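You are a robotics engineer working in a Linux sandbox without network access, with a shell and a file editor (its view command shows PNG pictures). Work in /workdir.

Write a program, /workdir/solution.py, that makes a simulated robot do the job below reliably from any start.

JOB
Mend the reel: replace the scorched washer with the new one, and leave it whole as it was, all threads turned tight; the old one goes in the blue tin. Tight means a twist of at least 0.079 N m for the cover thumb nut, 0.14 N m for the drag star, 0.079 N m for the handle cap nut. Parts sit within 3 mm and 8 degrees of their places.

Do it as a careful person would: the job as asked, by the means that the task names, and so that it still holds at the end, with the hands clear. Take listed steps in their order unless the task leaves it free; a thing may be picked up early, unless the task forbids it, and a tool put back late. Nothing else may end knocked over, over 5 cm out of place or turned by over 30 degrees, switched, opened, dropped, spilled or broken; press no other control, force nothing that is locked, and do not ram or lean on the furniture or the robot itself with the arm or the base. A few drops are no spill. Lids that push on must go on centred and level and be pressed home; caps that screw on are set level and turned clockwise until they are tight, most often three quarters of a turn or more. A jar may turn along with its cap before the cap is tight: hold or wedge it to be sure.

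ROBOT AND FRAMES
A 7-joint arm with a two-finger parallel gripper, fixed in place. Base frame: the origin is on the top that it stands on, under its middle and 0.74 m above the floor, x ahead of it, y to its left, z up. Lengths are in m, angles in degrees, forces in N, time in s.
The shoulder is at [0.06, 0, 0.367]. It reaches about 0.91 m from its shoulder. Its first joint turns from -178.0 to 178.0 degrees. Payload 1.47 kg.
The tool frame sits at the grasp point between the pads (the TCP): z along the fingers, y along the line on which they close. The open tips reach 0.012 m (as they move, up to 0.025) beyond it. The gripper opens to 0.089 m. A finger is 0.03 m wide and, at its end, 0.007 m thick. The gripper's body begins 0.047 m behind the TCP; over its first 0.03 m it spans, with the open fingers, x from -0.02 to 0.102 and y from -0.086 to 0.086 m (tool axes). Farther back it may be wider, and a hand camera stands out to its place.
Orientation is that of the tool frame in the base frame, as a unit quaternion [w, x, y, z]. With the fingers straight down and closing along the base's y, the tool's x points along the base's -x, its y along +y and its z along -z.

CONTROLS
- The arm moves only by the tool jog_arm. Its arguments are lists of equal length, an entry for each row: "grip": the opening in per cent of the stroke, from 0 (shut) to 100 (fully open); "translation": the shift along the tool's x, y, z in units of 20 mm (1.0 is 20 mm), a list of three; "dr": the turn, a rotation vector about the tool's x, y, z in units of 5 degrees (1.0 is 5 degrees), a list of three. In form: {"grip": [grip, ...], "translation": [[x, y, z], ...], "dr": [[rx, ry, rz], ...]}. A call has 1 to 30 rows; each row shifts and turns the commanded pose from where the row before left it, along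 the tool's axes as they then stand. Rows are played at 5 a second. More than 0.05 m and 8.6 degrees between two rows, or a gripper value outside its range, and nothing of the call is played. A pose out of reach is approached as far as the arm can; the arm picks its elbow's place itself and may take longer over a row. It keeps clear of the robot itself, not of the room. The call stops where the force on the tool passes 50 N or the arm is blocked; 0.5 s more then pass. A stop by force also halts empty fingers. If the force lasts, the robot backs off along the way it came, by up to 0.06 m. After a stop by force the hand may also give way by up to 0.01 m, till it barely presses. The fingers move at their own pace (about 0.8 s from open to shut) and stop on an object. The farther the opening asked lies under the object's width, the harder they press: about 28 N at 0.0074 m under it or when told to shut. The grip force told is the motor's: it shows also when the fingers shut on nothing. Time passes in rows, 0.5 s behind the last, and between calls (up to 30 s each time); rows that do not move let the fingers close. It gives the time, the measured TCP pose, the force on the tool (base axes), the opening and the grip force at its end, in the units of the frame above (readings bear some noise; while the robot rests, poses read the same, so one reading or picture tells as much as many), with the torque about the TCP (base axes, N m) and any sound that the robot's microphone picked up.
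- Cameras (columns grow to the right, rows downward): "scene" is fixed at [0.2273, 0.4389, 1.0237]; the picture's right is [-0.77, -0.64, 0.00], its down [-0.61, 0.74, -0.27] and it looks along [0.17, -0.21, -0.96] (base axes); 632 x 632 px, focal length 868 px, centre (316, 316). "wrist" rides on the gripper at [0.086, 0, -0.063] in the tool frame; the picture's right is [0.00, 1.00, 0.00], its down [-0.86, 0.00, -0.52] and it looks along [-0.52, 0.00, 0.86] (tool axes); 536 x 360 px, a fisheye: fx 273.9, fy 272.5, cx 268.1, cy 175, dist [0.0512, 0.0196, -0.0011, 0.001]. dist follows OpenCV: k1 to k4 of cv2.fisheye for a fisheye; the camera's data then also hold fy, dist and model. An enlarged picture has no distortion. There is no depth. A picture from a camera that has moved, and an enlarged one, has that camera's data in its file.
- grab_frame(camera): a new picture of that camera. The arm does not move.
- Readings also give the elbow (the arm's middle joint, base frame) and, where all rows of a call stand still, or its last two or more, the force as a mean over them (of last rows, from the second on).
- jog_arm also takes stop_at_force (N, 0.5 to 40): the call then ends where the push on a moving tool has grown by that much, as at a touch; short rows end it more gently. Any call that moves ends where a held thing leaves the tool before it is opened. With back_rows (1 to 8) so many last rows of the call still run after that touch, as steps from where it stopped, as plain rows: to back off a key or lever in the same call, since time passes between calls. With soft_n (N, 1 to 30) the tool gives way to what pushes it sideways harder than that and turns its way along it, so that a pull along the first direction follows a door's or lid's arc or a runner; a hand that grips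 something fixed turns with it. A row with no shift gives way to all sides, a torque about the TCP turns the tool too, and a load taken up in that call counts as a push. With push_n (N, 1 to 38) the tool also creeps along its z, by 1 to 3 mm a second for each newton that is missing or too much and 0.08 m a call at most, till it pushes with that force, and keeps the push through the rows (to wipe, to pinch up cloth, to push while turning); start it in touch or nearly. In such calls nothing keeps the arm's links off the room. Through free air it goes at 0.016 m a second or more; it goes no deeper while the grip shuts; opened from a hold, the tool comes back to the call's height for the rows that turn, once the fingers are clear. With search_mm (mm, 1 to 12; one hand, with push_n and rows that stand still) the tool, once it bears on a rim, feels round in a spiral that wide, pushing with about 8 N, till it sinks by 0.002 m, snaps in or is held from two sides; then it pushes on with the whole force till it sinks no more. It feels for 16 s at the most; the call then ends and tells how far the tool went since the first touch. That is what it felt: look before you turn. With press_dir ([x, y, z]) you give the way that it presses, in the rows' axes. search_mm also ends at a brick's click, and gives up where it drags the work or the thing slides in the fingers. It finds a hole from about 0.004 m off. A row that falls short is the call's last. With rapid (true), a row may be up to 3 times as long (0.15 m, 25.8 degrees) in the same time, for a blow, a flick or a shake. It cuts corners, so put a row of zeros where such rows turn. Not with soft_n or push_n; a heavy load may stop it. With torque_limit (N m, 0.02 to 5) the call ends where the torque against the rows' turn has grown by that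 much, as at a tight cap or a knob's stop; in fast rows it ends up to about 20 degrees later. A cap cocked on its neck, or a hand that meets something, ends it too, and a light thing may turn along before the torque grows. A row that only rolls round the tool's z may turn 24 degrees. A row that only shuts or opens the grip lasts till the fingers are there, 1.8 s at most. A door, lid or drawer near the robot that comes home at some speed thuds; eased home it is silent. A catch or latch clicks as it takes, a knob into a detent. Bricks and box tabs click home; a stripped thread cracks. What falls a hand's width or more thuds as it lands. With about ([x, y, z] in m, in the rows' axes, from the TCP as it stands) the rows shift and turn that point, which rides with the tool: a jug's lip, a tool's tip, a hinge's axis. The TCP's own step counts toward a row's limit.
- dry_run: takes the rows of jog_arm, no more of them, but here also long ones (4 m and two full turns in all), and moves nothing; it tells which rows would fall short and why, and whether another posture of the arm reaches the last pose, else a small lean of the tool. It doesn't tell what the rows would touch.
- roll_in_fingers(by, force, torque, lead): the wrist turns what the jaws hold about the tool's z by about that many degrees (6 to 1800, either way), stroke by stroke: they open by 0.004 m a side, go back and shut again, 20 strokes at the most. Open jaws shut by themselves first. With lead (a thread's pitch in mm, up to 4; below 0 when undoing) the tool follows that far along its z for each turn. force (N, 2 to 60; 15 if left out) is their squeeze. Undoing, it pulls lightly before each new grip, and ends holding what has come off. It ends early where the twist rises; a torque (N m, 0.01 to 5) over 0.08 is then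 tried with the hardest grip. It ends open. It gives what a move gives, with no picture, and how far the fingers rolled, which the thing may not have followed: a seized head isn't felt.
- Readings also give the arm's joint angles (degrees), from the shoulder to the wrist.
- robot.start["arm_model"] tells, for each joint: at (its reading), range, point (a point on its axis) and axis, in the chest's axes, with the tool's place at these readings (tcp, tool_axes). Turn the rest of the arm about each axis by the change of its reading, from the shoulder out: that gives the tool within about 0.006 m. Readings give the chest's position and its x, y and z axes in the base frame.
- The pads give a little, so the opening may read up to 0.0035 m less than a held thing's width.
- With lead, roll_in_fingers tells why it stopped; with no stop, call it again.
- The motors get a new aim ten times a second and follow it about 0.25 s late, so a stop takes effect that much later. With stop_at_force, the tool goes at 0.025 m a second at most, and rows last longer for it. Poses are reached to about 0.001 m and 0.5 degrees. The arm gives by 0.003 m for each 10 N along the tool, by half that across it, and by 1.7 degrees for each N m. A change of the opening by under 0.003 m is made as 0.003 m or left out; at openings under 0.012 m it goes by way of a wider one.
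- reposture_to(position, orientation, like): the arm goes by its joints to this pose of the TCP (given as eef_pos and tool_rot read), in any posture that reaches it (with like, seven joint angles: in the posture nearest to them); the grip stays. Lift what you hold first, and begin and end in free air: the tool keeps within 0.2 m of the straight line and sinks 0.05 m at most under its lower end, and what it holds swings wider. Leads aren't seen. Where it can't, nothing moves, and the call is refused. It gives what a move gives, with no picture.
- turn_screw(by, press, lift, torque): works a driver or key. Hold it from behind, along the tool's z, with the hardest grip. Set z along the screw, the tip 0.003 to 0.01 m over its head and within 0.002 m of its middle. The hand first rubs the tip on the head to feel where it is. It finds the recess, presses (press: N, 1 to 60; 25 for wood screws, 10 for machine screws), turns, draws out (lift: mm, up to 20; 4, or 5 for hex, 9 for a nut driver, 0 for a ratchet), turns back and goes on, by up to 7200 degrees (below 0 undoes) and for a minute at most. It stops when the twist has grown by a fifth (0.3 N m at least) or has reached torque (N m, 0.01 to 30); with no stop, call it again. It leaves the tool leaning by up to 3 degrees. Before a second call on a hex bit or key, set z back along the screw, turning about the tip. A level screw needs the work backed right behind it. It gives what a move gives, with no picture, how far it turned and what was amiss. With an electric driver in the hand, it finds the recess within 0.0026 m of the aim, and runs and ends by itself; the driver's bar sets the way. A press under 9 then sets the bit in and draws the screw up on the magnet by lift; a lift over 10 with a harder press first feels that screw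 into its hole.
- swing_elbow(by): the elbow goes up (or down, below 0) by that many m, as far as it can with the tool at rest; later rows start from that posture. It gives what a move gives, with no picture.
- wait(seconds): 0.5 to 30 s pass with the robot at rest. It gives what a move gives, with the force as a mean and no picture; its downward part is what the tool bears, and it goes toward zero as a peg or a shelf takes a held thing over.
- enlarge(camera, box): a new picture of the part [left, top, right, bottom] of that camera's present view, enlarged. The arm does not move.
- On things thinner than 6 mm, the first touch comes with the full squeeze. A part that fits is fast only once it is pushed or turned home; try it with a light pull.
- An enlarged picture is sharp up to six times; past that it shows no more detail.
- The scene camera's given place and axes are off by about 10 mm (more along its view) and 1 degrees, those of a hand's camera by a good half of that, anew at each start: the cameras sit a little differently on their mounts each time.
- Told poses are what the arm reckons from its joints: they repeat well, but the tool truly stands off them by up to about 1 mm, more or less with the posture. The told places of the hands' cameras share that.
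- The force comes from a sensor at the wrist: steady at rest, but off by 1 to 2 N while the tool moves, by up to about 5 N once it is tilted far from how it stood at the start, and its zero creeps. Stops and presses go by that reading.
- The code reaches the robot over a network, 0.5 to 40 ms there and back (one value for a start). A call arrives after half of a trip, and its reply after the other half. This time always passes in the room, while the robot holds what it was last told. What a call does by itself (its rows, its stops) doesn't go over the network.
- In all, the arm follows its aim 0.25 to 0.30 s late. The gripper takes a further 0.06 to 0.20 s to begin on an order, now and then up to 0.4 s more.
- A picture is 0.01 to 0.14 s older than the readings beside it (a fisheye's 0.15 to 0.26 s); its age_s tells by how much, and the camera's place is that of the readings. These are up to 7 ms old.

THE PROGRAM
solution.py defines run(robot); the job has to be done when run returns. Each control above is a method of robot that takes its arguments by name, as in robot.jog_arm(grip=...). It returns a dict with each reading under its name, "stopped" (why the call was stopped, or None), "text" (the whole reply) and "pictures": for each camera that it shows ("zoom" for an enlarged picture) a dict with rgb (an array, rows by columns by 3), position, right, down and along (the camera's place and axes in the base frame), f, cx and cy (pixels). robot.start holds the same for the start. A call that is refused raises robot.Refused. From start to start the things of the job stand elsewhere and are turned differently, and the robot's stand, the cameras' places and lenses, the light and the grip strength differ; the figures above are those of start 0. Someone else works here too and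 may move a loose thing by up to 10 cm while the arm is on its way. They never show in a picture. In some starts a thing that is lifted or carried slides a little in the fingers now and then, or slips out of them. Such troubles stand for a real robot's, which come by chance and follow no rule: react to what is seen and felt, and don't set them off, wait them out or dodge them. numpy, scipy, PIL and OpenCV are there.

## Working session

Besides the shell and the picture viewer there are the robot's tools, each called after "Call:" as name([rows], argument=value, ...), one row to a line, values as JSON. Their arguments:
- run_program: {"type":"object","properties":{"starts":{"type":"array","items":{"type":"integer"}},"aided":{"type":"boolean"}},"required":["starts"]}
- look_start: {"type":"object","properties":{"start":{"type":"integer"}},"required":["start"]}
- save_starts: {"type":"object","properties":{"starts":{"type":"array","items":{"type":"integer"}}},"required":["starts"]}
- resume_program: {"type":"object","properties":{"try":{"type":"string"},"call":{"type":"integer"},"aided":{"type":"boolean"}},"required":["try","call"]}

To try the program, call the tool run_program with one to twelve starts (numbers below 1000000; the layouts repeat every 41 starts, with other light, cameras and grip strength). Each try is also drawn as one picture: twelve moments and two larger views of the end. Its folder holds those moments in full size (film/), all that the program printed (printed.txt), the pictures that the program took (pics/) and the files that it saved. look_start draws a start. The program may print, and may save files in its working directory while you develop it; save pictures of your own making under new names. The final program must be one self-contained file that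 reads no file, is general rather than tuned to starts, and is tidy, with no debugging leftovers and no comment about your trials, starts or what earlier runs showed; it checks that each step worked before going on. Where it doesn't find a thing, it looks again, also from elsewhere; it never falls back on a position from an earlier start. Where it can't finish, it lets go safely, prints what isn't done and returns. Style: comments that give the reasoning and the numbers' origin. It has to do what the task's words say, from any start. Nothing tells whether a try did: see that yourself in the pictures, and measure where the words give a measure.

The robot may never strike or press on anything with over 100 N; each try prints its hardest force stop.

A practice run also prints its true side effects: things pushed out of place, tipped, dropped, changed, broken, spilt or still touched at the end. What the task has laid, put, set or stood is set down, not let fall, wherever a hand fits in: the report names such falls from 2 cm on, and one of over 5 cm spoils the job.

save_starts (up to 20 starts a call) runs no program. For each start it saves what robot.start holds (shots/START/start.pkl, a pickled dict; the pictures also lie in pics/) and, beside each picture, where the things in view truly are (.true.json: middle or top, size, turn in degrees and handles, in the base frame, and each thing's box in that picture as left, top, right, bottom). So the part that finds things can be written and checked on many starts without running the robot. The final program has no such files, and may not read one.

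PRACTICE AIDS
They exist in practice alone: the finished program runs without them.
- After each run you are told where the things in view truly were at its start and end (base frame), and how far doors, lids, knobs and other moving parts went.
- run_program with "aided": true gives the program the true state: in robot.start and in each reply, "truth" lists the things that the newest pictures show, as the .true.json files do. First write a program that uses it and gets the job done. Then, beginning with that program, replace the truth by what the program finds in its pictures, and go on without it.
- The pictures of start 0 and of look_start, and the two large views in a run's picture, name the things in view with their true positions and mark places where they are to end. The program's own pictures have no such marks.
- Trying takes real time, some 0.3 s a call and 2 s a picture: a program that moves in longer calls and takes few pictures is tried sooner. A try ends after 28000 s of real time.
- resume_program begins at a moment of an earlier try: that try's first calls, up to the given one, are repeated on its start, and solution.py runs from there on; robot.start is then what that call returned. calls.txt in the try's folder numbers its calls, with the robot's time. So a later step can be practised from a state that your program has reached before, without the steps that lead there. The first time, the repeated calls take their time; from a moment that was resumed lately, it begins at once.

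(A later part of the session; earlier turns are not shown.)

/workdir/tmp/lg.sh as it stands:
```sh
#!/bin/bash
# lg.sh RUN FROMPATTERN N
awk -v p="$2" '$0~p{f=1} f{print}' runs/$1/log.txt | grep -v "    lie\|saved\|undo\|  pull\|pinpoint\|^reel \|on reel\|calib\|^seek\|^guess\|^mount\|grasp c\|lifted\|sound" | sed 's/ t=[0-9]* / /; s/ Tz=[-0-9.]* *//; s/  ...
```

Call:
run_program(starts=[13,14,15,16,17,18,19,20,21,22])

```text
start 13: the program ran to its end; ended at 2070 s after 1010 calls; force stops 0; side effects: none; picture: runs/043_start13/film.png
truly, at the start (base frame, m): new washer middle [0.269, -0.283, 0.033], turned 135.0 degrees; reel side cover middle [0.308, -0.484, 0.103], turned 135.0 degrees; drag sleeve middle [0.289, -0.465, 0.112], turned 135.0 degrees; reel handle middle [0.277, -0.453, 0.159], turned 135.0 degrees; cover thumb nut middle [0.349, -0.474, 0.112], turned 135.0 degrees; cover thumb nut middle [0.298, -0.525, 0.112], turned 135.0 degrees; drag star middle [0.289, -0.465, 0.129], turned 135.0 degrees; handle cap nut middle [0.289, -0.465, 0.151], turned 135.0 degrees; tin top [0.177, -0.191, 0.022], turned 135.0 degrees; trolling reel frame middle [0.306, -0.486, 0.086], turned 135.0 degrees; reel project board middle [0.336, -0.456, 0.018], turned 135.0 degrees; blue tin middle [0.177, -0.191, 0.029], turned 135.0 degrees
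truly, at the end (base frame, m): reel side cover middle [0.308, -0.485, 0.103], turned 133.0 degrees; drag sleeve middle [0.289, -0.466, 0.112], turned 119.0 degrees; reel handle middle [0.278, -0.453, 0.159], turned 131.0 degrees; cover thumb nut middle [0.349, -0.477, 0.112], turned 123.0 degrees; drag star middle [0.289, -0.466, 0.129], turned -48.0 degrees; handle cap nut middle [0.289, -0.466, 0.151], turned 140.0 degrees; scorched washer middle [0.177, -0.193, 0.025], turned 134.0 degrees; tin top [0.177, -0.191, 0.022], turned 135.0 degrees; blue tin middle [0.177, -0.191, 0.029], turned 135.0 degrees; trolling reel frame middle [0.306, -0.487, 0.086], turned 133.0 degrees; reel project board middle [0.336, -0.456, 0.018], turned 135.0 degrees; reel leaflet middle [0.069, -0.637, 0.133], turned 122.0 degrees; blue fishing t-shirt middle [-0.222, -0.28, 0.035], its own corners (two of the hem, then the upper outer ends) [[-0.168, -0.34, 0.002], [-0.235, -0.3, 0.001], [-0.164, -0.199, 0.001], [-0.231, -0.375, 0.003]], the middle of its top edge [-0.25, -0.178, 0.002], 17% lying open
the handle cap nut slipped out of the fingers
the new washer slipped out of the fingers
the cover thumb nut slipped out of the fingers
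the sleeve is not down on its seat
the handle slipped out of the fingers
the handle cap nut slipped out of the fingers

start 14: the program ran to its end; ended at 2066 s after 1018 calls; force stops 0; side effects: none; picture: runs/043_start14/film.png
truly, at the start (base frame, m): new washer middle [0.269, -0.283, 0.033], turned 135.0 degrees; reel side cover middle [0.308, -0.484, 0.103], turned 135.0 degrees; drag sleeve middle [0.289, -0.465, 0.112], turned 135.0 degrees; reel handle middle [0.277, -0.453, 0.159], turned 135.0 degrees; cover thumb nut middle [0.349, -0.474, 0.112], turned 135.0 degrees; cover thumb nut middle [0.298, -0.525, 0.112], turned 135.0 degrees; drag star middle [0.289, -0.465, 0.129], turned 135.0 degrees; handle cap nut middle [0.289, -0.465, 0.151], turned 135.0 degrees; tin top [0.177, -0.191, 0.022], turned 135.0 degrees; blue tin middle [0.177, -0.191, 0.029], turned 135.0 degrees; trolling reel frame middle [0.306, -0.486, 0.086], turned 135.0 degrees; reel project board middle [0.336, -0.456, 0.018], turned 135.0 degrees
truly, at the end (base frame, m): reel side cover middle [0.308, -0.483, 0.103], turned 133.0 degrees; drag sleeve middle [0.289, -0.464, 0.112], turned 132.0 degrees; reel handle middle [0.278, -0.451, 0.159], turned 132.0 degrees; cover thumb nut middle [0.349, -0.475, 0.112], turned -57.0 degrees; cover thumb nut middle [0.296, -0.524, 0.112], turned 127.0 degrees; drag star middle [0.289, -0.464, 0.129], turned 132.0 degrees; handle cap nut middle [0.289, -0.464, 0.151], turned 41.0 degrees; scorched washer middle [0.177, -0.192, 0.025], turned 36.0 degrees; tin top [0.176, -0.191, 0.022], turned 135.0 degrees; blue tin middle [0.176, -0.191, 0.029], turned 135.0 degrees; trolling reel frame middle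 [0.306, -0.485, 0.086], turned 133.0 degrees; reel project board middle [0.336, -0.456, 0.018], turned 135.0 degrees
the scorched washer slipped out of the fingers
the cover slipped out of the fingers
the cover thumb nut has slid in the fingers
the cover thumb nut jams on its post
the cover thumb nut slipped out of the fingers
the cover thumb nut fell back on its post
the drag star slipped out of the fingers
the drag star slipped out of the fingers

start 15: the program ran to its end; ended at 1628 s after 761 calls; force stops 1, the hardest at 50 N; side effects: rl frame on the floor; rl gear on the floor; rl disc on the floor; rl cover on the floor; club tee on the floor; rl frame was pushed out of place; picture: runs/043_start15/film.png
truly, at the start (base frame, m): new washer middle [0.01, 0.39, 0.033], turned -90.0 degrees; reel side cover middle [0.125, 0.56, 0.103], turned -90.0 degrees; drag sleeve middle [0.125, 0.533, 0.112], turned -90.0 degrees; reel handle middle [0.125, 0.516, 0.159], turned -90.0 degrees; cover thumb nut middle [0.089, 0.582, 0.112], turned -90.0 degrees; cover thumb nut middle [0.161, 0.582, 0.112], turned -90.0 degrees; drag star middle [0.125, 0.533, 0.129], turned -90.0 degrees; handle cap nut middle [0.125, 0.533, 0.151], turned -90.0 degrees; tin top [0.01, 0.26, 0.022], turned -90.0 degrees; blue tin middle [0.01, 0.26, 0.029], turned -90.0 degrees; trolling reel frame middle [0.127, 0.56, 0.086], turned -90.0 degrees; reel project board middle [0.085, 0.56, 0.018], turned -90.0 degrees
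truly, at the end (base frame, m): reel side cover middle [-0.177, -1.596, -0.721], turned 140.0 degrees; drag sleeve middle [0.217, 0.4, 0.03], turned -86.0 degrees; reel handle middle [0.009, 0.58, 0.039], turned -89.0 degrees; cover thumb nut middle [0.047, 0.641, 0.025], turned -148.0 degrees; drag star middle [0.099, 0.316, 0.023], turned 91.0 degrees; handle cap nut middle [0.009, 0.478, 0.025], turned -95.0 degrees; scorched washer middle [0.017, 0.261, 0.025], turned -90.0 degrees; tin top [0.018, 0.26, 0.022], turned -90.0 degrees; reel project board middle [0.096, 0.561, 0.018], turned -89.0 degrees; blue tin middle [0.018, 0.26, 0.029], turned -90.0 degrees; reel leaflet middle [0.508, 0.448, 0.133], turned -58.0 degrees
the handle cap nut slipped out of the fingers
the handle slipped out of the fingers
the handle slipped out of the fingers
the sleeve slipped out of the fingers
the sleeve fell back on its post
the new washer slipped out of the fingers
the cover slipped out of the fingers
the arm was stopped: stopped in row 8: the force on the tool passed its limit at 50 N (the readings are from after the stop); the commanded pose is now the measured one
the reel is not as it should be
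the reel is not as it should be
the reel is not as it should be
the reel is not as it should be
the reel is not as it should be
the reel is not as it should be
the reel is not as it should be
the reel is not as it should be
the reel is not as it should be
FAILED Hopeless('that was the tenth try')

start 16: the program ran to its end; ended at 2527 s after 1115 calls; force stops 0; side effects: none; picture: runs/043_start16/film.png
truly, at the start (base frame, m): new washer middle [0.39, -0.01, 0.033], turned 180.0 degrees; reel side cover middle [0.56, -0.125, 0.103], turned 180.0 degrees; drag sleeve middle [0.533, -0.125, 0.112], turned -180.0 degrees; reel handle middle [0.516, -0.125, 0.159], turned 180.0 degrees; cover thumb nut middle [0.582, -0.089, 0.112], turned 180.0 degrees; cover thumb nut middle [0.582, -0.161, 0.112], turned 180.0 degrees; drag star middle [0.533, -0.125, 0.129], turned 180.0 degrees; handle cap nut middle [0.533, -0.125, 0.151], turned 180.0 degrees; tin top [0.337, 0.064, 0.022], turned -2.0 degrees; trolling reel frame middle [0.56, -0.127, 0.086], turned 180.0 degrees; reel project board middle [0.56, -0.085, 0.018], turned 180.0 degrees; blue tin middle [0.337, 0.064, 0.029], turned -2.0 degrees; reel leaflet middle [0.603, -0.405, 0.133], turned 168.0 degrees
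truly, at the end (base frame, m): reel side cover middle [0.56, -0.125, 0.103], turned 177.0 degrees; drag sleeve middle [0.533, -0.124, 0.112], turned 173.0 degrees; reel handle middle [0.516, -0.122, 0.159], turned 176.0 degrees; cover thumb nut middle [0.584, -0.09, 0.112], turned 173.0 degrees; drag star middle [0.533, -0.124, 0.129], turned -4.0 degrees; handle cap nut middle [0.533, -0.124, 0.151], turned 125.0 degrees; scorched washer middle [0.336, 0.053, 0.025], turned -92.0 degrees; tin top [0.337, 0.064, 0.022], turned -2.0 degrees; blue tin middle [0.337, 0.064, 0.029], turned -2.0 degrees; trolling reel frame middle [0.559, -0.127, 0.086], turned 177.0 degrees; reel project board middle [0.56, -0.085, 0.018], turned 180.0 degrees
the handle cap nut slipped out of the fingers
the cover thumb nut slipped out of the fingers
the cover thumb nut fell back on its post
the cover slipped out of the fingers
the new washer slipped out of the fingers
the new washer fell back on its post
the cover has to be laid down the right way round first
the cover slipped out of the fingers
the cover thumb nut slipped out of the fingers

start 17: the program ran to its end; ended at 1853 s after 917 calls; force stops 0; side effects: none; picture: runs/043_start17/film.png
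truly, at the start (base frame, m): new washer middle [0.01, 0.39, 0.033], turned -90.0 degrees; reel side cover middle [0.125, 0.56, 0.103], turned -90.0 degrees; drag sleeve middle [0.125, 0.533, 0.112], turned -90.0 degrees; reel handle middle [0.125, 0.516, 0.159], turned -90.0 degrees; cover thumb nut middle [0.089, 0.582, 0.112], turned -90.0 degrees; cover thumb nut middle [0.161, 0.582, 0.112], turned -90.0 degrees; drag star middle [0.125, 0.533, 0.129], turned -90.0 degrees; handle cap nut middle [0.125, 0.533, 0.151], turned -90.0 degrees; tin top [0.01, 0.26, 0.022], turned -90.0 degrees
truly, at the end (base frame, m): reel side cover middle [0.125, 0.559, 0.103], turned -98.0 degrees; reel handle middle [0.119, 0.515, 0.159], turned -99.0 degrees; cover thumb nut middle [0.093, 0.586, 0.112], turned -115.0 degrees; cover thumb nut middle [0.164, 0.575, 0.112], turned -113.0 degrees; drag star middle [0.121, 0.532, 0.129], turned 81.0 degrees; handle cap nut middle [0.121, 0.532, 0.151], turned -161.0 degrees; scorched washer middle [0.009, 0.26, 0.025], turned -93.0 degrees; tin top [0.01, 0.26, 0.022], turned -90.0 degrees; blue tin middle [0.01, 0.26, 0.029], turned -90.0 degrees; trolling reel frame middle [0.127, 0.558, 0.086], turned -98.0 degrees; reel project board middle [0.085, 0.56, 0.018], turned -90.0 degrees
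the scorched washer slipped out of the fingers
the new washer slipped out of the fingers
the cover slipped out of the fingers
the drag star slipped out of the fingers
the handle cap nut slipped out of the fingers

start 18: the program ran to its end; ended at 1835 s after 912 calls; force stops 0; side effects: none; picture: runs/043_start18/film.png
truly, at the start (base frame, m): new washer middle [0.269, -0.283, 0.033], turned 135.0 degrees; reel side cover middle [0.308, -0.484, 0.103], turned 135.0 degrees; drag sleeve middle [0.288, -0.465, 0.112], turned 135.0 degrees; reel handle middle [0.277, -0.453, 0.159], turned 135.0 degrees; cover thumb nut middle [0.349, -0.474, 0.112], turned 135.0 degrees; cover thumb nut middle [0.298, -0.525, 0.112], turned 135.0 degrees; drag star middle [0.288, -0.465, 0.129], turned 135.0 degrees; handle cap nut middle [0.288, -0.465, 0.151], turned 135.0 degrees; tin top [0.177, -0.191, 0.022], turned 135.0 degrees; blue tin middle [0.177, -0.191, 0.029], turned 135.0 degrees; blue fishing t-shirt middle [-0.222, -0.28, 0.035], its own corners (two of the hem, then the upper outer ends) [[-0.168, -0.34, 0.002], [-0.235, -0.3, 0.001], [-0.164, -0.199, 0.001], [-0.231, -0.375, 0.003]], the middle of its top edge [-0.25, -0.178, 0.002], 17% lying open; reel leaflet middle [0.109, -0.691, 0.133], turned 124.0 degrees; trolling reel frame middle [0.306, -0.486, 0.086], turned 135.0 degrees
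truly, at the end (base frame, m): new washer middle [0.288, -0.465, 0.097], turned 120.0 degrees; reel side cover middle [0.307, -0.484, 0.103], turned 133.0 degrees; drag sleeve middle [0.178, -0.431, 0.03], turned 125.0 degrees; reel handle middle [0.277, -0.452, 0.159], turned 133.0 degrees; cover thumb nut middle [0.348, -0.475, 0.112], turned 120.0 degrees; cover thumb nut middle [0.296, -0.525, 0.112], turned 126.0 degrees; drag star middle [0.288, -0.464, 0.129], turned -48.0 degrees; handle cap nut middle [0.288, -0.464, 0.151], turned 103.0 degrees; scorched washer middle [0.178, -0.192, 0.025], turned -142.0 degrees; tin top [0.177, -0.191, 0.022], turned 135.0 degrees; blue tin middle [0.177, -0.191, 0.029], turned 135.0 degrees; trolling reel frame middle [0.306, -0.485, 0.086], turned 133.0 degrees; reel project board middle [0.336, -0.456, 0.018], turned 135.0 degrees
the scorched washer slipped out of the fingers
the scorched washer had to be moved to make room for the fingers
the cover has slid in the fingers
the sleeve slipped out of the fingers
the sleeve fell back on its post
the drag star catches on its post
the handle cap nut slipped out of the fingers

start 19: the program ran to its end; ended at 1718 s after 627 calls; force stops 0; side effects: rl handle on the floor; picture: runs/043_start19/film.png
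truly, at the start (base frame, m): new washer middle [0.269, -0.283, 0.033], turned 135.0 degrees; reel side cover middle [0.308, -0.484, 0.103], turned 135.0 degrees; drag sleeve middle [0.289, -0.465, 0.112], turned 135.0 degrees; reel handle middle [0.277, -0.453, 0.159], turned 135.0 degrees; cover thumb nut middle [0.349, -0.474, 0.112], turned 135.0 degrees; cover thumb nut middle [0.298, -0.525, 0.112], turned 135.0 degrees; drag star middle [0.289, -0.465, 0.129], turned 135.0 degrees; handle cap nut middle [0.289, -0.465, 0.151], turned 135.0 degrees; tin top [0.177, -0.191, 0.022], turned 135.0 degrees; blue tin middle [0.177, -0.191, 0.029], turned 135.0 degrees; trolling reel frame middle [0.306, -0.486, 0.086], turned 135.0 degrees; reel project board middle [0.336, -0.456, 0.018], turned 135.0 degrees
truly, at the end (base frame, m): new washer middle [0.269, -0.283, 0.033], turned 135.0 degrees; reel side cover middle [0.307, -0.484, 0.103], turned 135.0 degrees; drag sleeve middle [0.288, -0.465, 0.112], turned 135.0 degrees; reel handle middle [0.375, -0.049, -0.73], turned 174.0 degrees; cover thumb nut middle [0.348, -0.474, 0.112], turned 135.0 degrees; cover thumb nut middle [0.297, -0.525, 0.112], turned 135.0 degrees; drag star middle [0.288, -0.465, 0.129], turned 135.0 degrees; handle cap nut middle [0.333, -0.336, 0.025], turned 137.0 degrees; tin top [0.177, -0.191, 0.022], turned 135.0 degrees; trolling reel frame middle [0.306, -0.486, 0.086], turned 135.0 degrees; reel project board middle [0.336, -0.456, 0.018], turned 135.0 degrees; blue tin middle [0.177, -0.191, 0.029], turned 135.0 degrees
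the handle slipped out of the fingers
FAILED RuntimeError('call cap')

start 20: the program ran to its end; ended at 2409 s after 1134 calls; force stops 0; side effects: rl disc worn was dropped, not set down; picture: runs/043_start20/film.png
truly, at the start (base frame, m): new washer middle [0.269, -0.283, 0.033], turned 135.0 degrees; reel side cover middle [0.308, -0.484, 0.103], turned 135.0 degrees; drag sleeve middle [0.289, -0.465, 0.112], turned 135.0 degrees; reel handle middle [0.277, -0.453, 0.159], turned 135.0 degrees; cover thumb nut middle [0.349, -0.474, 0.112], turned 135.0 degrees; cover thumb nut middle [0.298, -0.525, 0.112], turned 135.0 degrees; drag star middle [0.289, -0.465, 0.129], turned 135.0 degrees; handle cap nut middle [0.289, -0.465, 0.151], turned 135.0 degrees; tin top [0.177, -0.191, 0.022], turned 135.0 degrees; blue tin middle [0.177, -0.191, 0.029], turned 135.0 degrees
truly, at the end (base frame, m): reel side cover middle [0.306, -0.485, 0.103], turned 126.0 degrees; drag sleeve middle [0.29, -0.464, 0.112], turned 114.0 degrees; reel handle middle [0.28, -0.45, 0.159], turned 128.0 degrees; cover thumb nut middle [0.348, -0.482, 0.112], turned 81.0 degrees; cover thumb nut middle [0.29, -0.524, 0.112], turned 117.0 degrees; drag star middle [0.29, -0.463, 0.129], turned -56.0 degrees; handle cap nut middle [0.29, -0.463, 0.151], turned 73.0 degrees; scorched washer middle [0.174, -0.191, 0.025], turned 134.0 degrees; tin top [0.176, -0.192, 0.022], turned 135.0 degrees; blue tin middle [0.176, -0.192, 0.029], turned 135.0 degrees; trolling reel frame middle [0.305, -0.486, 0.086], turned 126.0 degrees; reel project board middle [0.336, -0.457, 0.018], turned 135.0 degrees
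the scorched washer slipped out of the fingers
the new washer slipped out of the fingers
the new washer fell back on its post
the cover thumb nut catches on its post
the sleeve slipped out of the fingers
the handle slipped out of the fingers
the handle fell back on its post

start 21: the program ran to its end; ended at 1683 s after 797 calls; force stops 0; side effects: none; picture: runs/043_start21/film.png
truly, at the start (base frame, m): new washer middle [0.269, -0.283, 0.033], turned 135.0 degrees; reel side cover middle [0.308, -0.484, 0.103], turned 135.0 degrees; reel handle middle [0.277, -0.453, 0.159], turned 135.0 degrees; cover thumb nut middle [0.349, -0.474, 0.112], turned 135.0 degrees; cover thumb nut middle [0.298, -0.525, 0.112], turned 135.0 degrees; drag star middle [0.288, -0.465, 0.129], turned 135.0 degrees; handle cap nut middle [0.288, -0.465, 0.151], turned 135.0 degrees; tin top [0.177, -0.191, 0.022], turned 135.0 degrees; blue fishing t-shirt middle [-0.222, -0.28, 0.035], its own corners (two of the hem, then the upper outer ends) [[-0.168, -0.34, 0.002], [-0.235, -0.3, 0.001], [-0.164, -0.199, 0.001], [-0.231, -0.375, 0.003]], the middle of its top edge [-0.25, -0.178, 0.002], 17% lying open
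truly, at the end (base frame, m): reel side cover middle [0.308, -0.484, 0.103], turned 131.0 degrees; drag sleeve middle [0.29, -0.464, 0.112], turned 132.0 degrees; reel handle middle [0.279, -0.451, 0.159], turned 130.0 degrees; cover thumb nut middle [0.349, -0.477, 0.112], turned 116.0 degrees; cover thumb nut middle [0.294, -0.524, 0.112], turned 129.0 degrees; drag star middle [0.29, -0.463, 0.129], turned -169.0 degrees; handle cap nut middle [0.29, -0.463, 0.151], turned 102.0 degrees; scorched washer middle [0.178, -0.192, 0.025], turned 136.0 degrees; tin top [0.177, -0.191, 0.022], turned 135.0 degrees; blue tin middle [0.177, -0.191, 0.029], turned 135.0 degrees; trolling reel frame middle [0.306, -0.485, 0.086], turned 130.0 degrees; reel project board middle [0.336, -0.456, 0.018], turned 135.0 degrees
the cover slipped out of the fingers
the cover thumb nut slipped out of the fingers

start 22: the program ran to its end; ended at 1932 s after 911 calls; force stops 0; side effects: none; picture: runs/043_start22/film.png
truly, at the start (base frame, m): new washer middle [0.269, -0.283, 0.033], turned 135.0 degrees; reel side cover middle [0.308, -0.484, 0.103], turned 135.0 degrees; reel handle middle [0.277, -0.453, 0.159], turned 135.0 degrees; cover thumb nut middle [0.349, -0.474, 0.112], turned 135.0 degrees; cover thumb nut middle [0.298, -0.525, 0.112], turned 135.0 degrees; drag star middle [0.289, -0.465, 0.129], turned 135.0 degrees; handle cap nut middle [0.289, -0.465, 0.151], turned 135.0 degrees; tin top [0.177, -0.191, 0.022], turned 135.0 degrees; trolling reel frame middle [0.306, -0.486, 0.086], turned 135.0 degrees; reel leaflet middle [0.143, -0.661, 0.133], turned 136.0 degrees; reel project board middle [0.336, -0.456, 0.018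], turned 135.0 degrees; blue tin middle [0.177, -0.191, 0.029], turned 135.0 degrees
truly, at the end (base frame, m): reel side cover middle [0.307, -0.483, 0.103], turned 141.0 degrees; drag sleeve middle [0.286, -0.467, 0.112], turned 141.0 degrees; reel handle middle [0.273, -0.455, 0.159], turned 140.0 degrees; cover thumb nut middle [0.347, -0.47, 0.112], turned 128.0 degrees; cover thumb nut middle [0.301, -0.525, 0.112], turned 144.0 degrees; drag star middle [0.286, -0.466, 0.129], turned 139.0 degrees; handle cap nut middle [0.286, -0.466, 0.151], turned -8.0 degrees; scorched washer middle [0.177, -0.192, 0.025], turned 135.0 degrees; tin top [0.176, -0.191, 0.022], turned 135.0 degrees; blue tin middle [0.176, -0.191, 0.029], turned 135.0 degrees; trolling reel frame middle [0.306, -0.485, 0.086], turned 140.0 degrees; reel project board middle [0.336, -0.456, 0.018], turned 135.0 degrees; reel leaflet middle [0.143, -0.661, 0.133], turned 136.0 degrees
the handle cap nut slipped out of the fingers
the cover slipped out of the fingers
the sleeve slipped out of the fingers
the drag star slipped out of the fingers
```

```bash
cd /workdir; tmp/lg.sh 043_start15 "FALL cover" 12 170; echo; awk '/FALL sleeve/{f=1} f' runs/043_start18/log.txt | grep -v saved | sed 's/ t=[0-9]* / /; s/  */ /g' | cut -c1-110 | head -12; echo; grep -A2 "^place handle \[" runs/043_start19/log.txt | cut -c1-130 | head -3; cat runs/04[13]_start*/log.txt | awk '/^==/{s=$0; sub(/== [0-9]* (take off|put on|put) the /,"",s)} /on reel/{print s "|" $3 "|" $4}' | sort | awk -F'|' '{n[$1]++; if($2<0.62||$3<0.6) low[$1]=low[$1] " (" $2 "," $3 ")"} END{for(k in n) print k, n[k], low[k]}' | cut -c1-260
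```

```text
FALL cover k=15
 !! DROP cover at [0.154 0.008 0.037 5.429] c=579 p=(154.1,-6.7) tip=63.4 e=(0.0,0.0,0.0) yaw=-0.0 w=0.0 F=(0.4,-0.3,-0.6)stopped in row 1: the held thing left the tool; 
 !! TROUBLE the cover slipped out of the fingers c=580 p=(154.0,-6.7) tip=63.0 e=(-0.1,0.0,0.3) yaw=-0.0 w=29.9 F=(0.2,-0.4,-0.4)
 comb cover 2,0 0.87 [151.537 10.009 18. ]
 colour 0.70
 sure 1.58
FOUND cover c=597 [154.683 8.963 36.647] tilt 0
 between 0.87 0.78 [ 0.047 0.572 0. -0.254 -0.171] | 0.78 [-0.048 0.574 -0.065]
 between 0.85 0.73 [ 0.467 -0.419 0. -0.183 -0.044] | 0.73 [ 0.428 -0.42 -0.046]
 over c=609 p=(0.0,-0.6) foot=156.0 e=(-0.0,-0.3,-0.0) yaw=0.0 w=22.1 F=(-0.1,-0.4,-1.1)
 down c=612 p=(-0.2,-0.1) foot=84.4 e=(-0.3,0.1,0.0) yaw=0.1 w=22.1 F=(0.4,-0.6,0.1)
== 12 put on the cover thumb nut

FALL sleeve k=8
 !! DROP sleeve at [0.074 0.027 0.16 1.541] c=646 p=(73.9,24.7) tip=170.7 e=(0.2,-0.6,0.0) yaw=0.2 w=25.5 F=(0
 !! TROUBLE the sleeve slipped out of the fingers c=647 p=(74.1,24.6) tip=170.3 e=(0.4,-0.7,-0.3) yaw=0.2 w=21
reel 0.80 0.69 [-0.098 0.149 0. -0.018]
 pinpoint 0.72 0.92 [-0.44 -0.111 0. 0. ]
reel 0.80 0.68 [ 0.328 -0.094 0. 0.077]
 pinpoint 0.55 0.73 [-2.17 -1.553 0. 0. ]
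 on reel 0.15 0.57 [-2.121 -0.148 -0.282 0. ]
 !! TROUBLE the sleeve fell back on its post c=658 p=(102.2,-1.3) tip=150.0 e=(-0.1,0.1,0.2) yaw=0.1 w=21.6 F=
reel 0.81 0.71 [-0.131 -0.06 0. 0.022]
 pinpoint 0.58 0.72 [-1.855 -1.433 0. 0. ]
 on reel 0.15 0.56 [-1.843 -0.008 0.132 0. ]

place handle [ 0.054 -0.148  0.018  0.196]
!! sound c=118 heard: thud
  !! DROP handle at [ 0.052 -0.139  0.161 -0.141] c=118 t=233 p=(51.4,-139.3) tip=162.9 e=(0.0,0.0,0.0) yaw=-0.3 w=0.0 F=(-0.1,0.1
new washer 25  (0.14,0.30) (0.52,0.50) (0.53,0.51) (0.54,0.60)
drag star 48  (0.14,0.14) (0.15,0.12) (0.15,0.27)
scorched washer in the tin 21  (0.83,0.58)
handle 41  (0.77,0.57) (0.79,0.49) (0.80,0.55) (0.81,0.56)
cover 43 
cover thumb nut 97  (0.02,0.39) (0.53,0.66) (0.59,0.68) (0.59,0.72) (0.59,0.75) (0.60,0.60) (0.60,0.72) (0.61,0.61) (0.61,0.66) (0.61,0.79) (0.61,0.79) (0.62,0.59) (0.63,0.58) (0.64,0.59) (0.67,0.55) (0.69,0.56) (0.70,0.51) (0.72,0.58)
sleeve 43  (0.15,0.56) (0.15,0.57)
handle cap nut 41  (0.13,0.18)
```

```bash
cd /workdir && grep -B9 -A1 -m1 "TROUBLE the arm was stopped" runs/043_start15/log.txt | grep -v saved | sed 's/  */ /g' | cut -c1-170; c=$(grep -m1 "TROUBLE the arm was stopped" runs/043_start15/log.txt | sed 's/.* c=\([0-9]*\).*/\1/'); awk -v c=$c '$1>=c-6 && $1<=c+1' runs/043_start15/calls.txt | cut -c1-150
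```

```text
 pinpoint 0.78 0.90 [ 0.66 -0.173 0. 0. ]
 pinpoint 0.70 0.91 [ 0.35 -0.058 0. 0. ]
 between 0.61 0.72 [-0.14 0.229 0. 0. 0.585] | 0.83 [-0.538 0.204 -0.727]
 grasp c=686 t=1481 p=(70.2,-92.1) tip=20.7 e=(-0.0,0.2,0.1) yaw=120.1 w=15.1 F=(0.2,-0.9,-0.1) Tz=0.02 
 between 0.61 0.93 [ 0.358 -0.123 0. 0. 0.802] | 0.95 [ 0.582 -0.126 0.093]
 over c=689 t=1487 p=(-21.9,36.2) foot=118.0 e=(-0.2,-0.3,-0.1) yaw=120.1 w=15.1 F=(-0.2,-1.0,-0.2) Tz=0.01 
 down c=690 t=1490 p=(-21.5,36.4) foot=113.5 e=(0.2,-0.1,-0.0) yaw=119.9 w=15.1 F=(0.2,-0.9,0.1) Tz=0.01 
 down c=691 t=1491 p=(-21.5,36.4) foot=113.4 e=(0.2,-0.1,-0.0) yaw=119.9 w=15.1 F=(0.3,-0.9,0.1) Tz=0.01 
!! sound c=693 heard: thud, thud, thud, thud
 !! TROUBLE the arm was stopped: stopped in row 8: the force on the tool passed its limit at 50 N (the readings are from after the stop); the commanded pose is now the me
687 1483.1 s jog_arm
688 1487.1 s jog_arm
689 1490.0 s jog_arm
690 1491.2 s jog_arm
691 1492.0 s jog_arm
692 1494.0 s jog_arm
693 1495.0 s jog_arm
694 1498.6 s jog_arm
```

View /workdir/runs/043_start15/film.png

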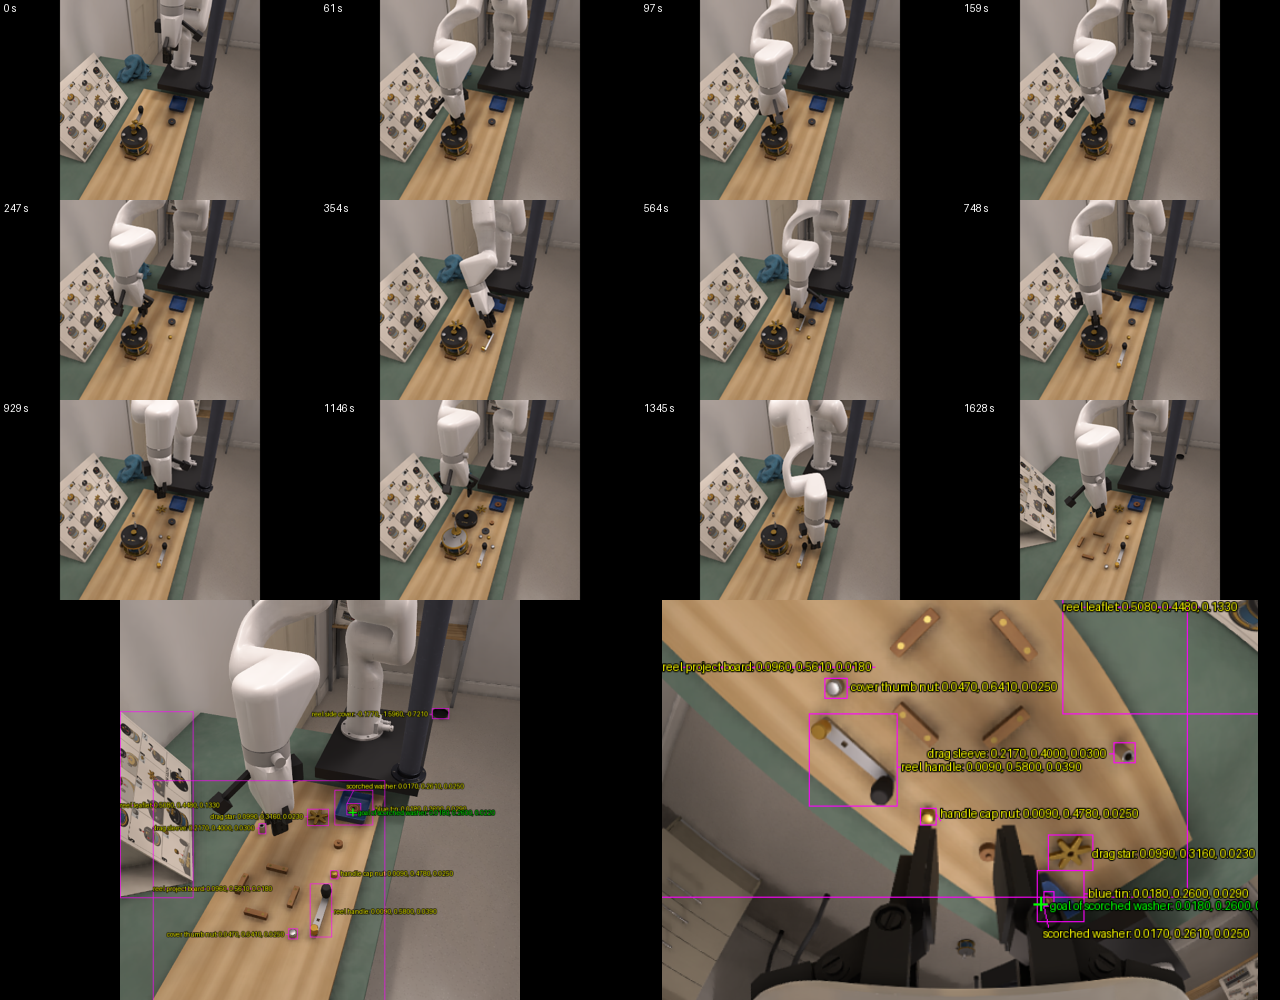

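```bash
cd /workdir && cat > tmp/st.py <<'EOF'
import sys,re,glob,collections
R=collections.defaultdict(list)
for d in sorted(glob.glob('/workdir/runs/0[2-9]*_start*')):
    try: L=open(d+'/log.txt').read().split('\n')
    except: continue
    name='?'; last=None
    for i,l in enumerate(L):
        if l.startswith('=='): name=l.split()[-1] if 'cap' not in l else 'cap'
        m=re.match(r'  (down|started) c=(\d+).* foot=([\d.]+) e=\((.*?)\).*F=\((.*?)\)',l)
        if m and m.group(1)=='down': last=float(m.group(3))
        if m and m.group(1)=='started' and last:
            j=i+1
            while L[j].startswith('  pull'): j+=1
            R[name].append((round(last*2)/2,L[j].startswith('  do '),d[-12:])); last=None
for k,v in R.items():
    c=collections.Counter((a,b) for a,b,_ in v); print(k,' '.join(f"{a}:{c[a,True]}/{c[a,True]+c[a,False]}" for a in sorted({a for a,_ in c})))
print([x for x in R['nut'] if x[0]>=112])
EOF
python3 tmp/st.py; awk '/== 12 /{f=1} f' runs/043_start15/log.txt | grep -v "saved\|  lie" | sed 's/ t=[0-9]* / /; s/  */ /g' | cut -c1-130 | grep -v "^ do\|pull" | head -24
```

```text
nut 108.5:1/1 110.0:2/2 110.5:35/35 111.0:24/24 112.5:1/2 113.0:6/12 113.5:5/10
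star 129.5:1/1 130.0:9/9 130.5:24/24 131.0:1/1
cap 148.5:2/2 149.0:25/25 149.5:6/6 151.5:1/1
[(113.0, False, 's/024_start1'), (112.5, True, '/024_start37'), (113.5, False, '/027_start57'), (113.5, True, '/029_start59'), (113.0, True, '/029_start60'), (113.5, True, '/029_start60'), (113.0, True, '/029_start61'), (113.0, True, '/029_start63'), (113.5, True, '/029_start65'), (113.5, False, '/029_start67'), (113.0, False, '/029_start67'), (113.0, True, '/029_start68'), (113.5, True, '/041_start70'), (113.0, False, '/041_start78'), (112.5, False, '/041_start78'), (113.0, False, '/041_start78'), (113.0, True, '/041_start80'), (113.5, True, '/041_start80'), (113.5, False, '/041_start81'), (113.0, False, '/043_start14'), (113.0, False, '/043_start18'), (113.5, False, '/043_start20'), (113.5, False, '/043_start20'), (113.0, True, '/043_start20')]
== 12 put on the cover thumb nut
reel 0.77 0.71 [ 0.265 -0.481 0. 0.079]
 pinpoint 0.77 0.91 [ 0.069 -0.369 0. 0. ]
 pinpoint 0.67 0.82 [-0.16 0.213 0. 0. ]
 between 0.54 0.77 [-0.463 0.252 0. 0. 0.193] | 0.77 [-1.392 0.219 -1.269]
 grasp c=631 p=(24.7,-158.1) tip=20.0 e=(0.5,-0.3,-0.6) yaw=120.0 w=15.1 F=(0.2,-0.8,0.0) Tz=0.02 
 between 0.53 0.85 [-0.371 -0.36 0. 0. -0.395] | 0.86 [-0.585 -0.363 -0.139]
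 over c=634 p=(-21.1,-37.4) foot=117.9 e=(0.1,-0.5,-0.2) yaw=120.0 w=15.1 F=(0.2,-0.7,-0.2) Tz=0.02 
 started c=637 p=(-22.0,-37.5) foot=109.8 e=(0.3,-1.7,0.6) yaw=-60.0 w=15.1 F=(2.7,-3.7,3.0) Tz=0.03 
reel 0.77 0.75 [ 0.428 0.071 0. -2.536]
 pinpoint 0.76 0.95 [ 0.166 -0.604 0. 0. ]
 on reel 0.65 0.67 [ 0.026 -0.583 -0.89 0. ]
== 13 put on the cover thumb nut
reel 0.78 0.75 [0.131 0.024 0. 0.008]
 pinpoint 0.78 0.90 [ 0.66 -0.173 0. 0. ]
 pinpoint 0.70 0.91 [ 0.35 -0.058 0. 0. ]
 between 0.61 0.72 [-0.14 0.229 0. 0. 0.585] | 0.83 [-0.538 0.204 -0.727]
 grasp c=686 p=(70.2,-92.1) tip=20.7 e=(-0.0,0.2,0.1) yaw=120.1 w=15.1 F=(0.2,-0.9,-0.1) Tz=0.02 
 between 0.61 0.93 [ 0.358 -0.123 0. 0. 0.802] | 0.95 [ 0.582 -0.126 0.093]
 over c=689 p=(-21.9,36.2) foot=118.0 e=(-0.2,-0.3,-0.1) yaw=120.1 w=15.1 F=(-0.2,-1.0,-0.2) Tz=0.01 
!! sound c=693 heard: thud, thud, thud, thud
 !! TROUBLE the arm was stopped: stopped in row 8: the force on the tool passed its limit at 50 N (the readings are from after the
!! sound c=694 heard: thud, thud, thud, thud
 lifted False c=694 p=(-24.0,34.0) foot=120.3 e=(1.8,-0.8,-1.8) yaw=50.0 w=15.6 F=(-0.1,-1.0,-0.7) Tz=0.01 heard: thud, thud, thud
```

```bash
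cd /workdir && cat > tmp/st2.py <<'EOF'
import sys,re,glob
for d in sorted(glob.glob(f'/workdir/runs/{sys.argv[1]}_start*')):
    L=open(d+'/log.txt').read().split('\n'); name='?'; seq=None
    for l in L:
        if l.startswith('=='): name=l.split()[-1] if 'cap' not in l else 'cap'
        m=re.match(r'  (over|down|started) c=(\d+).* p=\((.*?)\) foot=([\d.]+)',l)
        if m and m.group(1)=='over': seq=[]; p0=[float(v) for v in m.group(3).split(',')]
        elif m and m.group(1)=='down' and seq is not None:
            p=[float(v) for v in m.group(3).split(',')]; seq.append(f"{m.group(4)}({p[0]-p0[0]:.1f},{p[1]-p0[1]:.1f})")
        elif l.startswith('  between') and seq is not None: seq.append('look')
        elif seq is not None and (l.startswith('reel') or 'TROUBLE' in l or 'started' in l):
            if len(seq)>int(sys.argv[2]): print(d[-7:],name,' '.join(seq),'!' if 'TROUBLE' in l else '')
            seq=None
EOF
python3 tmp/st2.py '04[13]' 2 | cut -c1-330
```

```text
start70 handle 151.9(0.4,-0.1) 151.5(0.5,-0.1) look 143.3(0.7,-0.8) 143.1(0.9,-0.6) look 143.1(0.7,-0.6) 143.7(0.5,-1.0) 137.7(0.8,0.4) 
start71 washer 142.4(0.6,-0.2) 137.0(0.5,-0.3) 117.1(0.7,-0.1) 116.8(0.9,-0.1) look 117.2(0.3,-0.3) 117.4(0.1,-0.7) 94.1(0.9,-0.2) 
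start71 handle 151.9(-0.3,-0.4) 144.0(-0.3,-0.4) 144.0(-0.3,-0.4) look 138.1(0.4,-1.0) 
start71 cap 152.3(-0.1,-0.1) 152.3(0.0,0.0) look 149.3(1.3,-0.4) 
start79 nut 114.0(0.0,-0.2) 113.9(0.1,-0.1) look 113.9(-0.1,0.0) 114.5(-0.4,-0.2) 114.0(1.0,0.7) 110.8(1.0,-0.8) 
start79 cap 152.0(-0.5,0.2) 151.8(-0.4,0.0) look 149.3(0.9,-0.7) 
start80 nut 113.9(0.1,0.1) 113.6(0.4,0.0) look 113.3(0.3,0.3) 
start81 nut 114.3(-0.2,0.0) 114.2(-0.1,0.0) look 114.0(-0.3,0.2) 114.5(-0.9,-0.6) 114.2(0.4,0.8) 110.8(0.9,-0.2) 
start81 star 142.4(0.4,-0.3) 136.8(0.6,-0.4) 130.2(0.4,-0.3) 
start81 handle 143.4(-0.6,0.5) 143.4(-0.5,0.4) look 137.9(-0.7,0.3) 
start13 sleeve 142.6(0.0,0.4) 142.5(0.1,0.4) look 142.5(0.2,0.2) 143.1(-0.4,0.0) 142.1(0.6,1.1) 141.9(0.7,0.2) 143.3(-1.1,0.7) 143.2(0.1,-0.6) 142.7(0.3,0.8) 100.0(0.7,0.1) 
start13 handle 152.3(0.6,0.0) 151.6(0.2,0.0) look 143.6(0.6,0.3) 143.6(0.7,0.2) look 143.3(0.7,0.0) 143.5(0.4,-1.1) 143.5(0.4,0.1) 143.3(0.7,-0.3) 143.4(0.8,-0.1) 143.6(0.4,0.2) 143.4(0.6,0.0) 137.7(0.9,-0.6) 
start13 cap 151.9(-0.2,0.3) 151.9(-0.3,0.3) look 152.1(-0.1,0.5) 152.1(-0.6,0.0) 151.3(0.8,1.1) 
start14 washer 142.1(0.2,-0.1) 116.5(0.2,0.2) 93.5(0.4,-0.1) 
start14 nut 115.3(0.1,-0.4) 115.3(0.1,-0.4) look !
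start14 handle 143.7(0.0,0.1) 142.8(0.2,0.0) look 143.7(0.1,-0.5) 143.8(-0.1,-0.7) 138.1(0.2,0.2) 
start17 star 138.6(0.6,0.8) 137.3(0.1,0.4) look 130.8(-0.2,0.8) 
start17 handle 146.4(0.9,-0.3) 143.6(0.2,-0.1) look 142.3(0.1,-0.4) 137.9(0.1,-0.7) 
start18 cover 97.8(-0.6,0.6) 97.7(-0.8,0.4) look !
start18 star 132.0(-0.3,0.0) 132.1(-0.4,-0.1) look 132.3(-0.6,0.6) 132.2(-1.0,0.4) 132.2(-0.7,0.8) 132.3(-0.4,0.3) 132.1(-0.8,0.7) 132.2(-1.0,0.4) 132.3(-0.9,0.8) 132.1(-0.3,0.8) 132.5(-1.0,0.7) !
start20 nut 114.8(0.3,0.0) 114.8(0.2,0.0) look 115.1(0.2,0.5) 114.7(-0.6,-0.7) 115.2(0.5,0.9) 114.3(1.2,-0.3) 115.2(-0.1,0.6) 114.2(0.5,-0.8) 115.1(0.1,1.6) 114.8(1.2,0.4) 115.2(-1.2,0.1) !
start20 nut 114.4(0.2,-0.1) 114.3(0.2,-0.2) look 114.7(0.2,-0.1) 114.9(-0.8,-0.2) 115.2(1.2,1.4) 110.7(0.7,-1.5) 
start20 star 143.3(-0.3,0.0) 143.1(-0.3,-0.2) look 138.5(-0.2,-0.5) 137.3(-0.6,-1.1) look 137.1(-0.4,-0.7) 137.2(-0.7,-0.9) 137.1(0.0,-0.4) 136.6(0.2,-0.4) 137.2(-0.2,-0.7) 130.5(0.0,-1.2) 
```

```bash
cd /workdir; ls; ls dev dev/parts tmp | head -150; wc -l dev/parts/*
```

```text
__pycache__
dev
pics
runs
shots
solution.py
start0
tmp
dev:
base.py
debug.py
ds.py
ds2.py
ds3.py
ds4.py
e1.py
e2.py
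e3.py
e4.py
e5.py
e6.py
e7.py
e8.py
e9.py
fit1.py
fit2.py
lib.py
off.py
parts
parts_v1
parts_v2
parts_v3
parts_v4
parts_v5
parts_v6
r1.py
r2.py
r3.py
r3b.py
r4.py
r5.py
r6.py
r7.py
r8.py
t1.py
t2.py
t3.py
t4.py
t5.py
vis0.py
x1.py
xbase.py

dev/parts:
00_head.py
10_arm.py
20_see.py
30_shapes.py
40_job.py
50_find.py
60_hold.py
65_fallen.py
68_whole.py
70_run.py

tmp:
a.png
acc.py
d1.py
d10.py
d2.py
d3.py
d4.py
d5.py
d6.py
d7.py
d8.py
d9.py
ds34.pkl
e1.py
e2.py
e3.py
e4.py
e5.py
e6.py
e7.py
falls.py
h0.png
h00.png
h01.png
h02.png
h1.png
h2.png
h3.png
h900.png
h901.png
h902.png
hpose.npy
last.sh
lay.py
lg.sh
mk.py
mkx.sh
mont.py
ov.py
ov0.png
ov1.png
st.py
st2.py
sub.py
t1.py
    16 dev/parts/00_head.py
   173 dev/parts/10_arm.py
   284 dev/parts/20_see.py
   244 dev/parts/30_shapes.py
   270 dev/parts/40_job.py
   109 dev/parts/50_find.py
   413 dev/parts/60_hold.py
   291 dev/parts/65_fallen.py
    46 dev/parts/68_whole.py
    18 dev/parts/70_run.py
  1864 total
```

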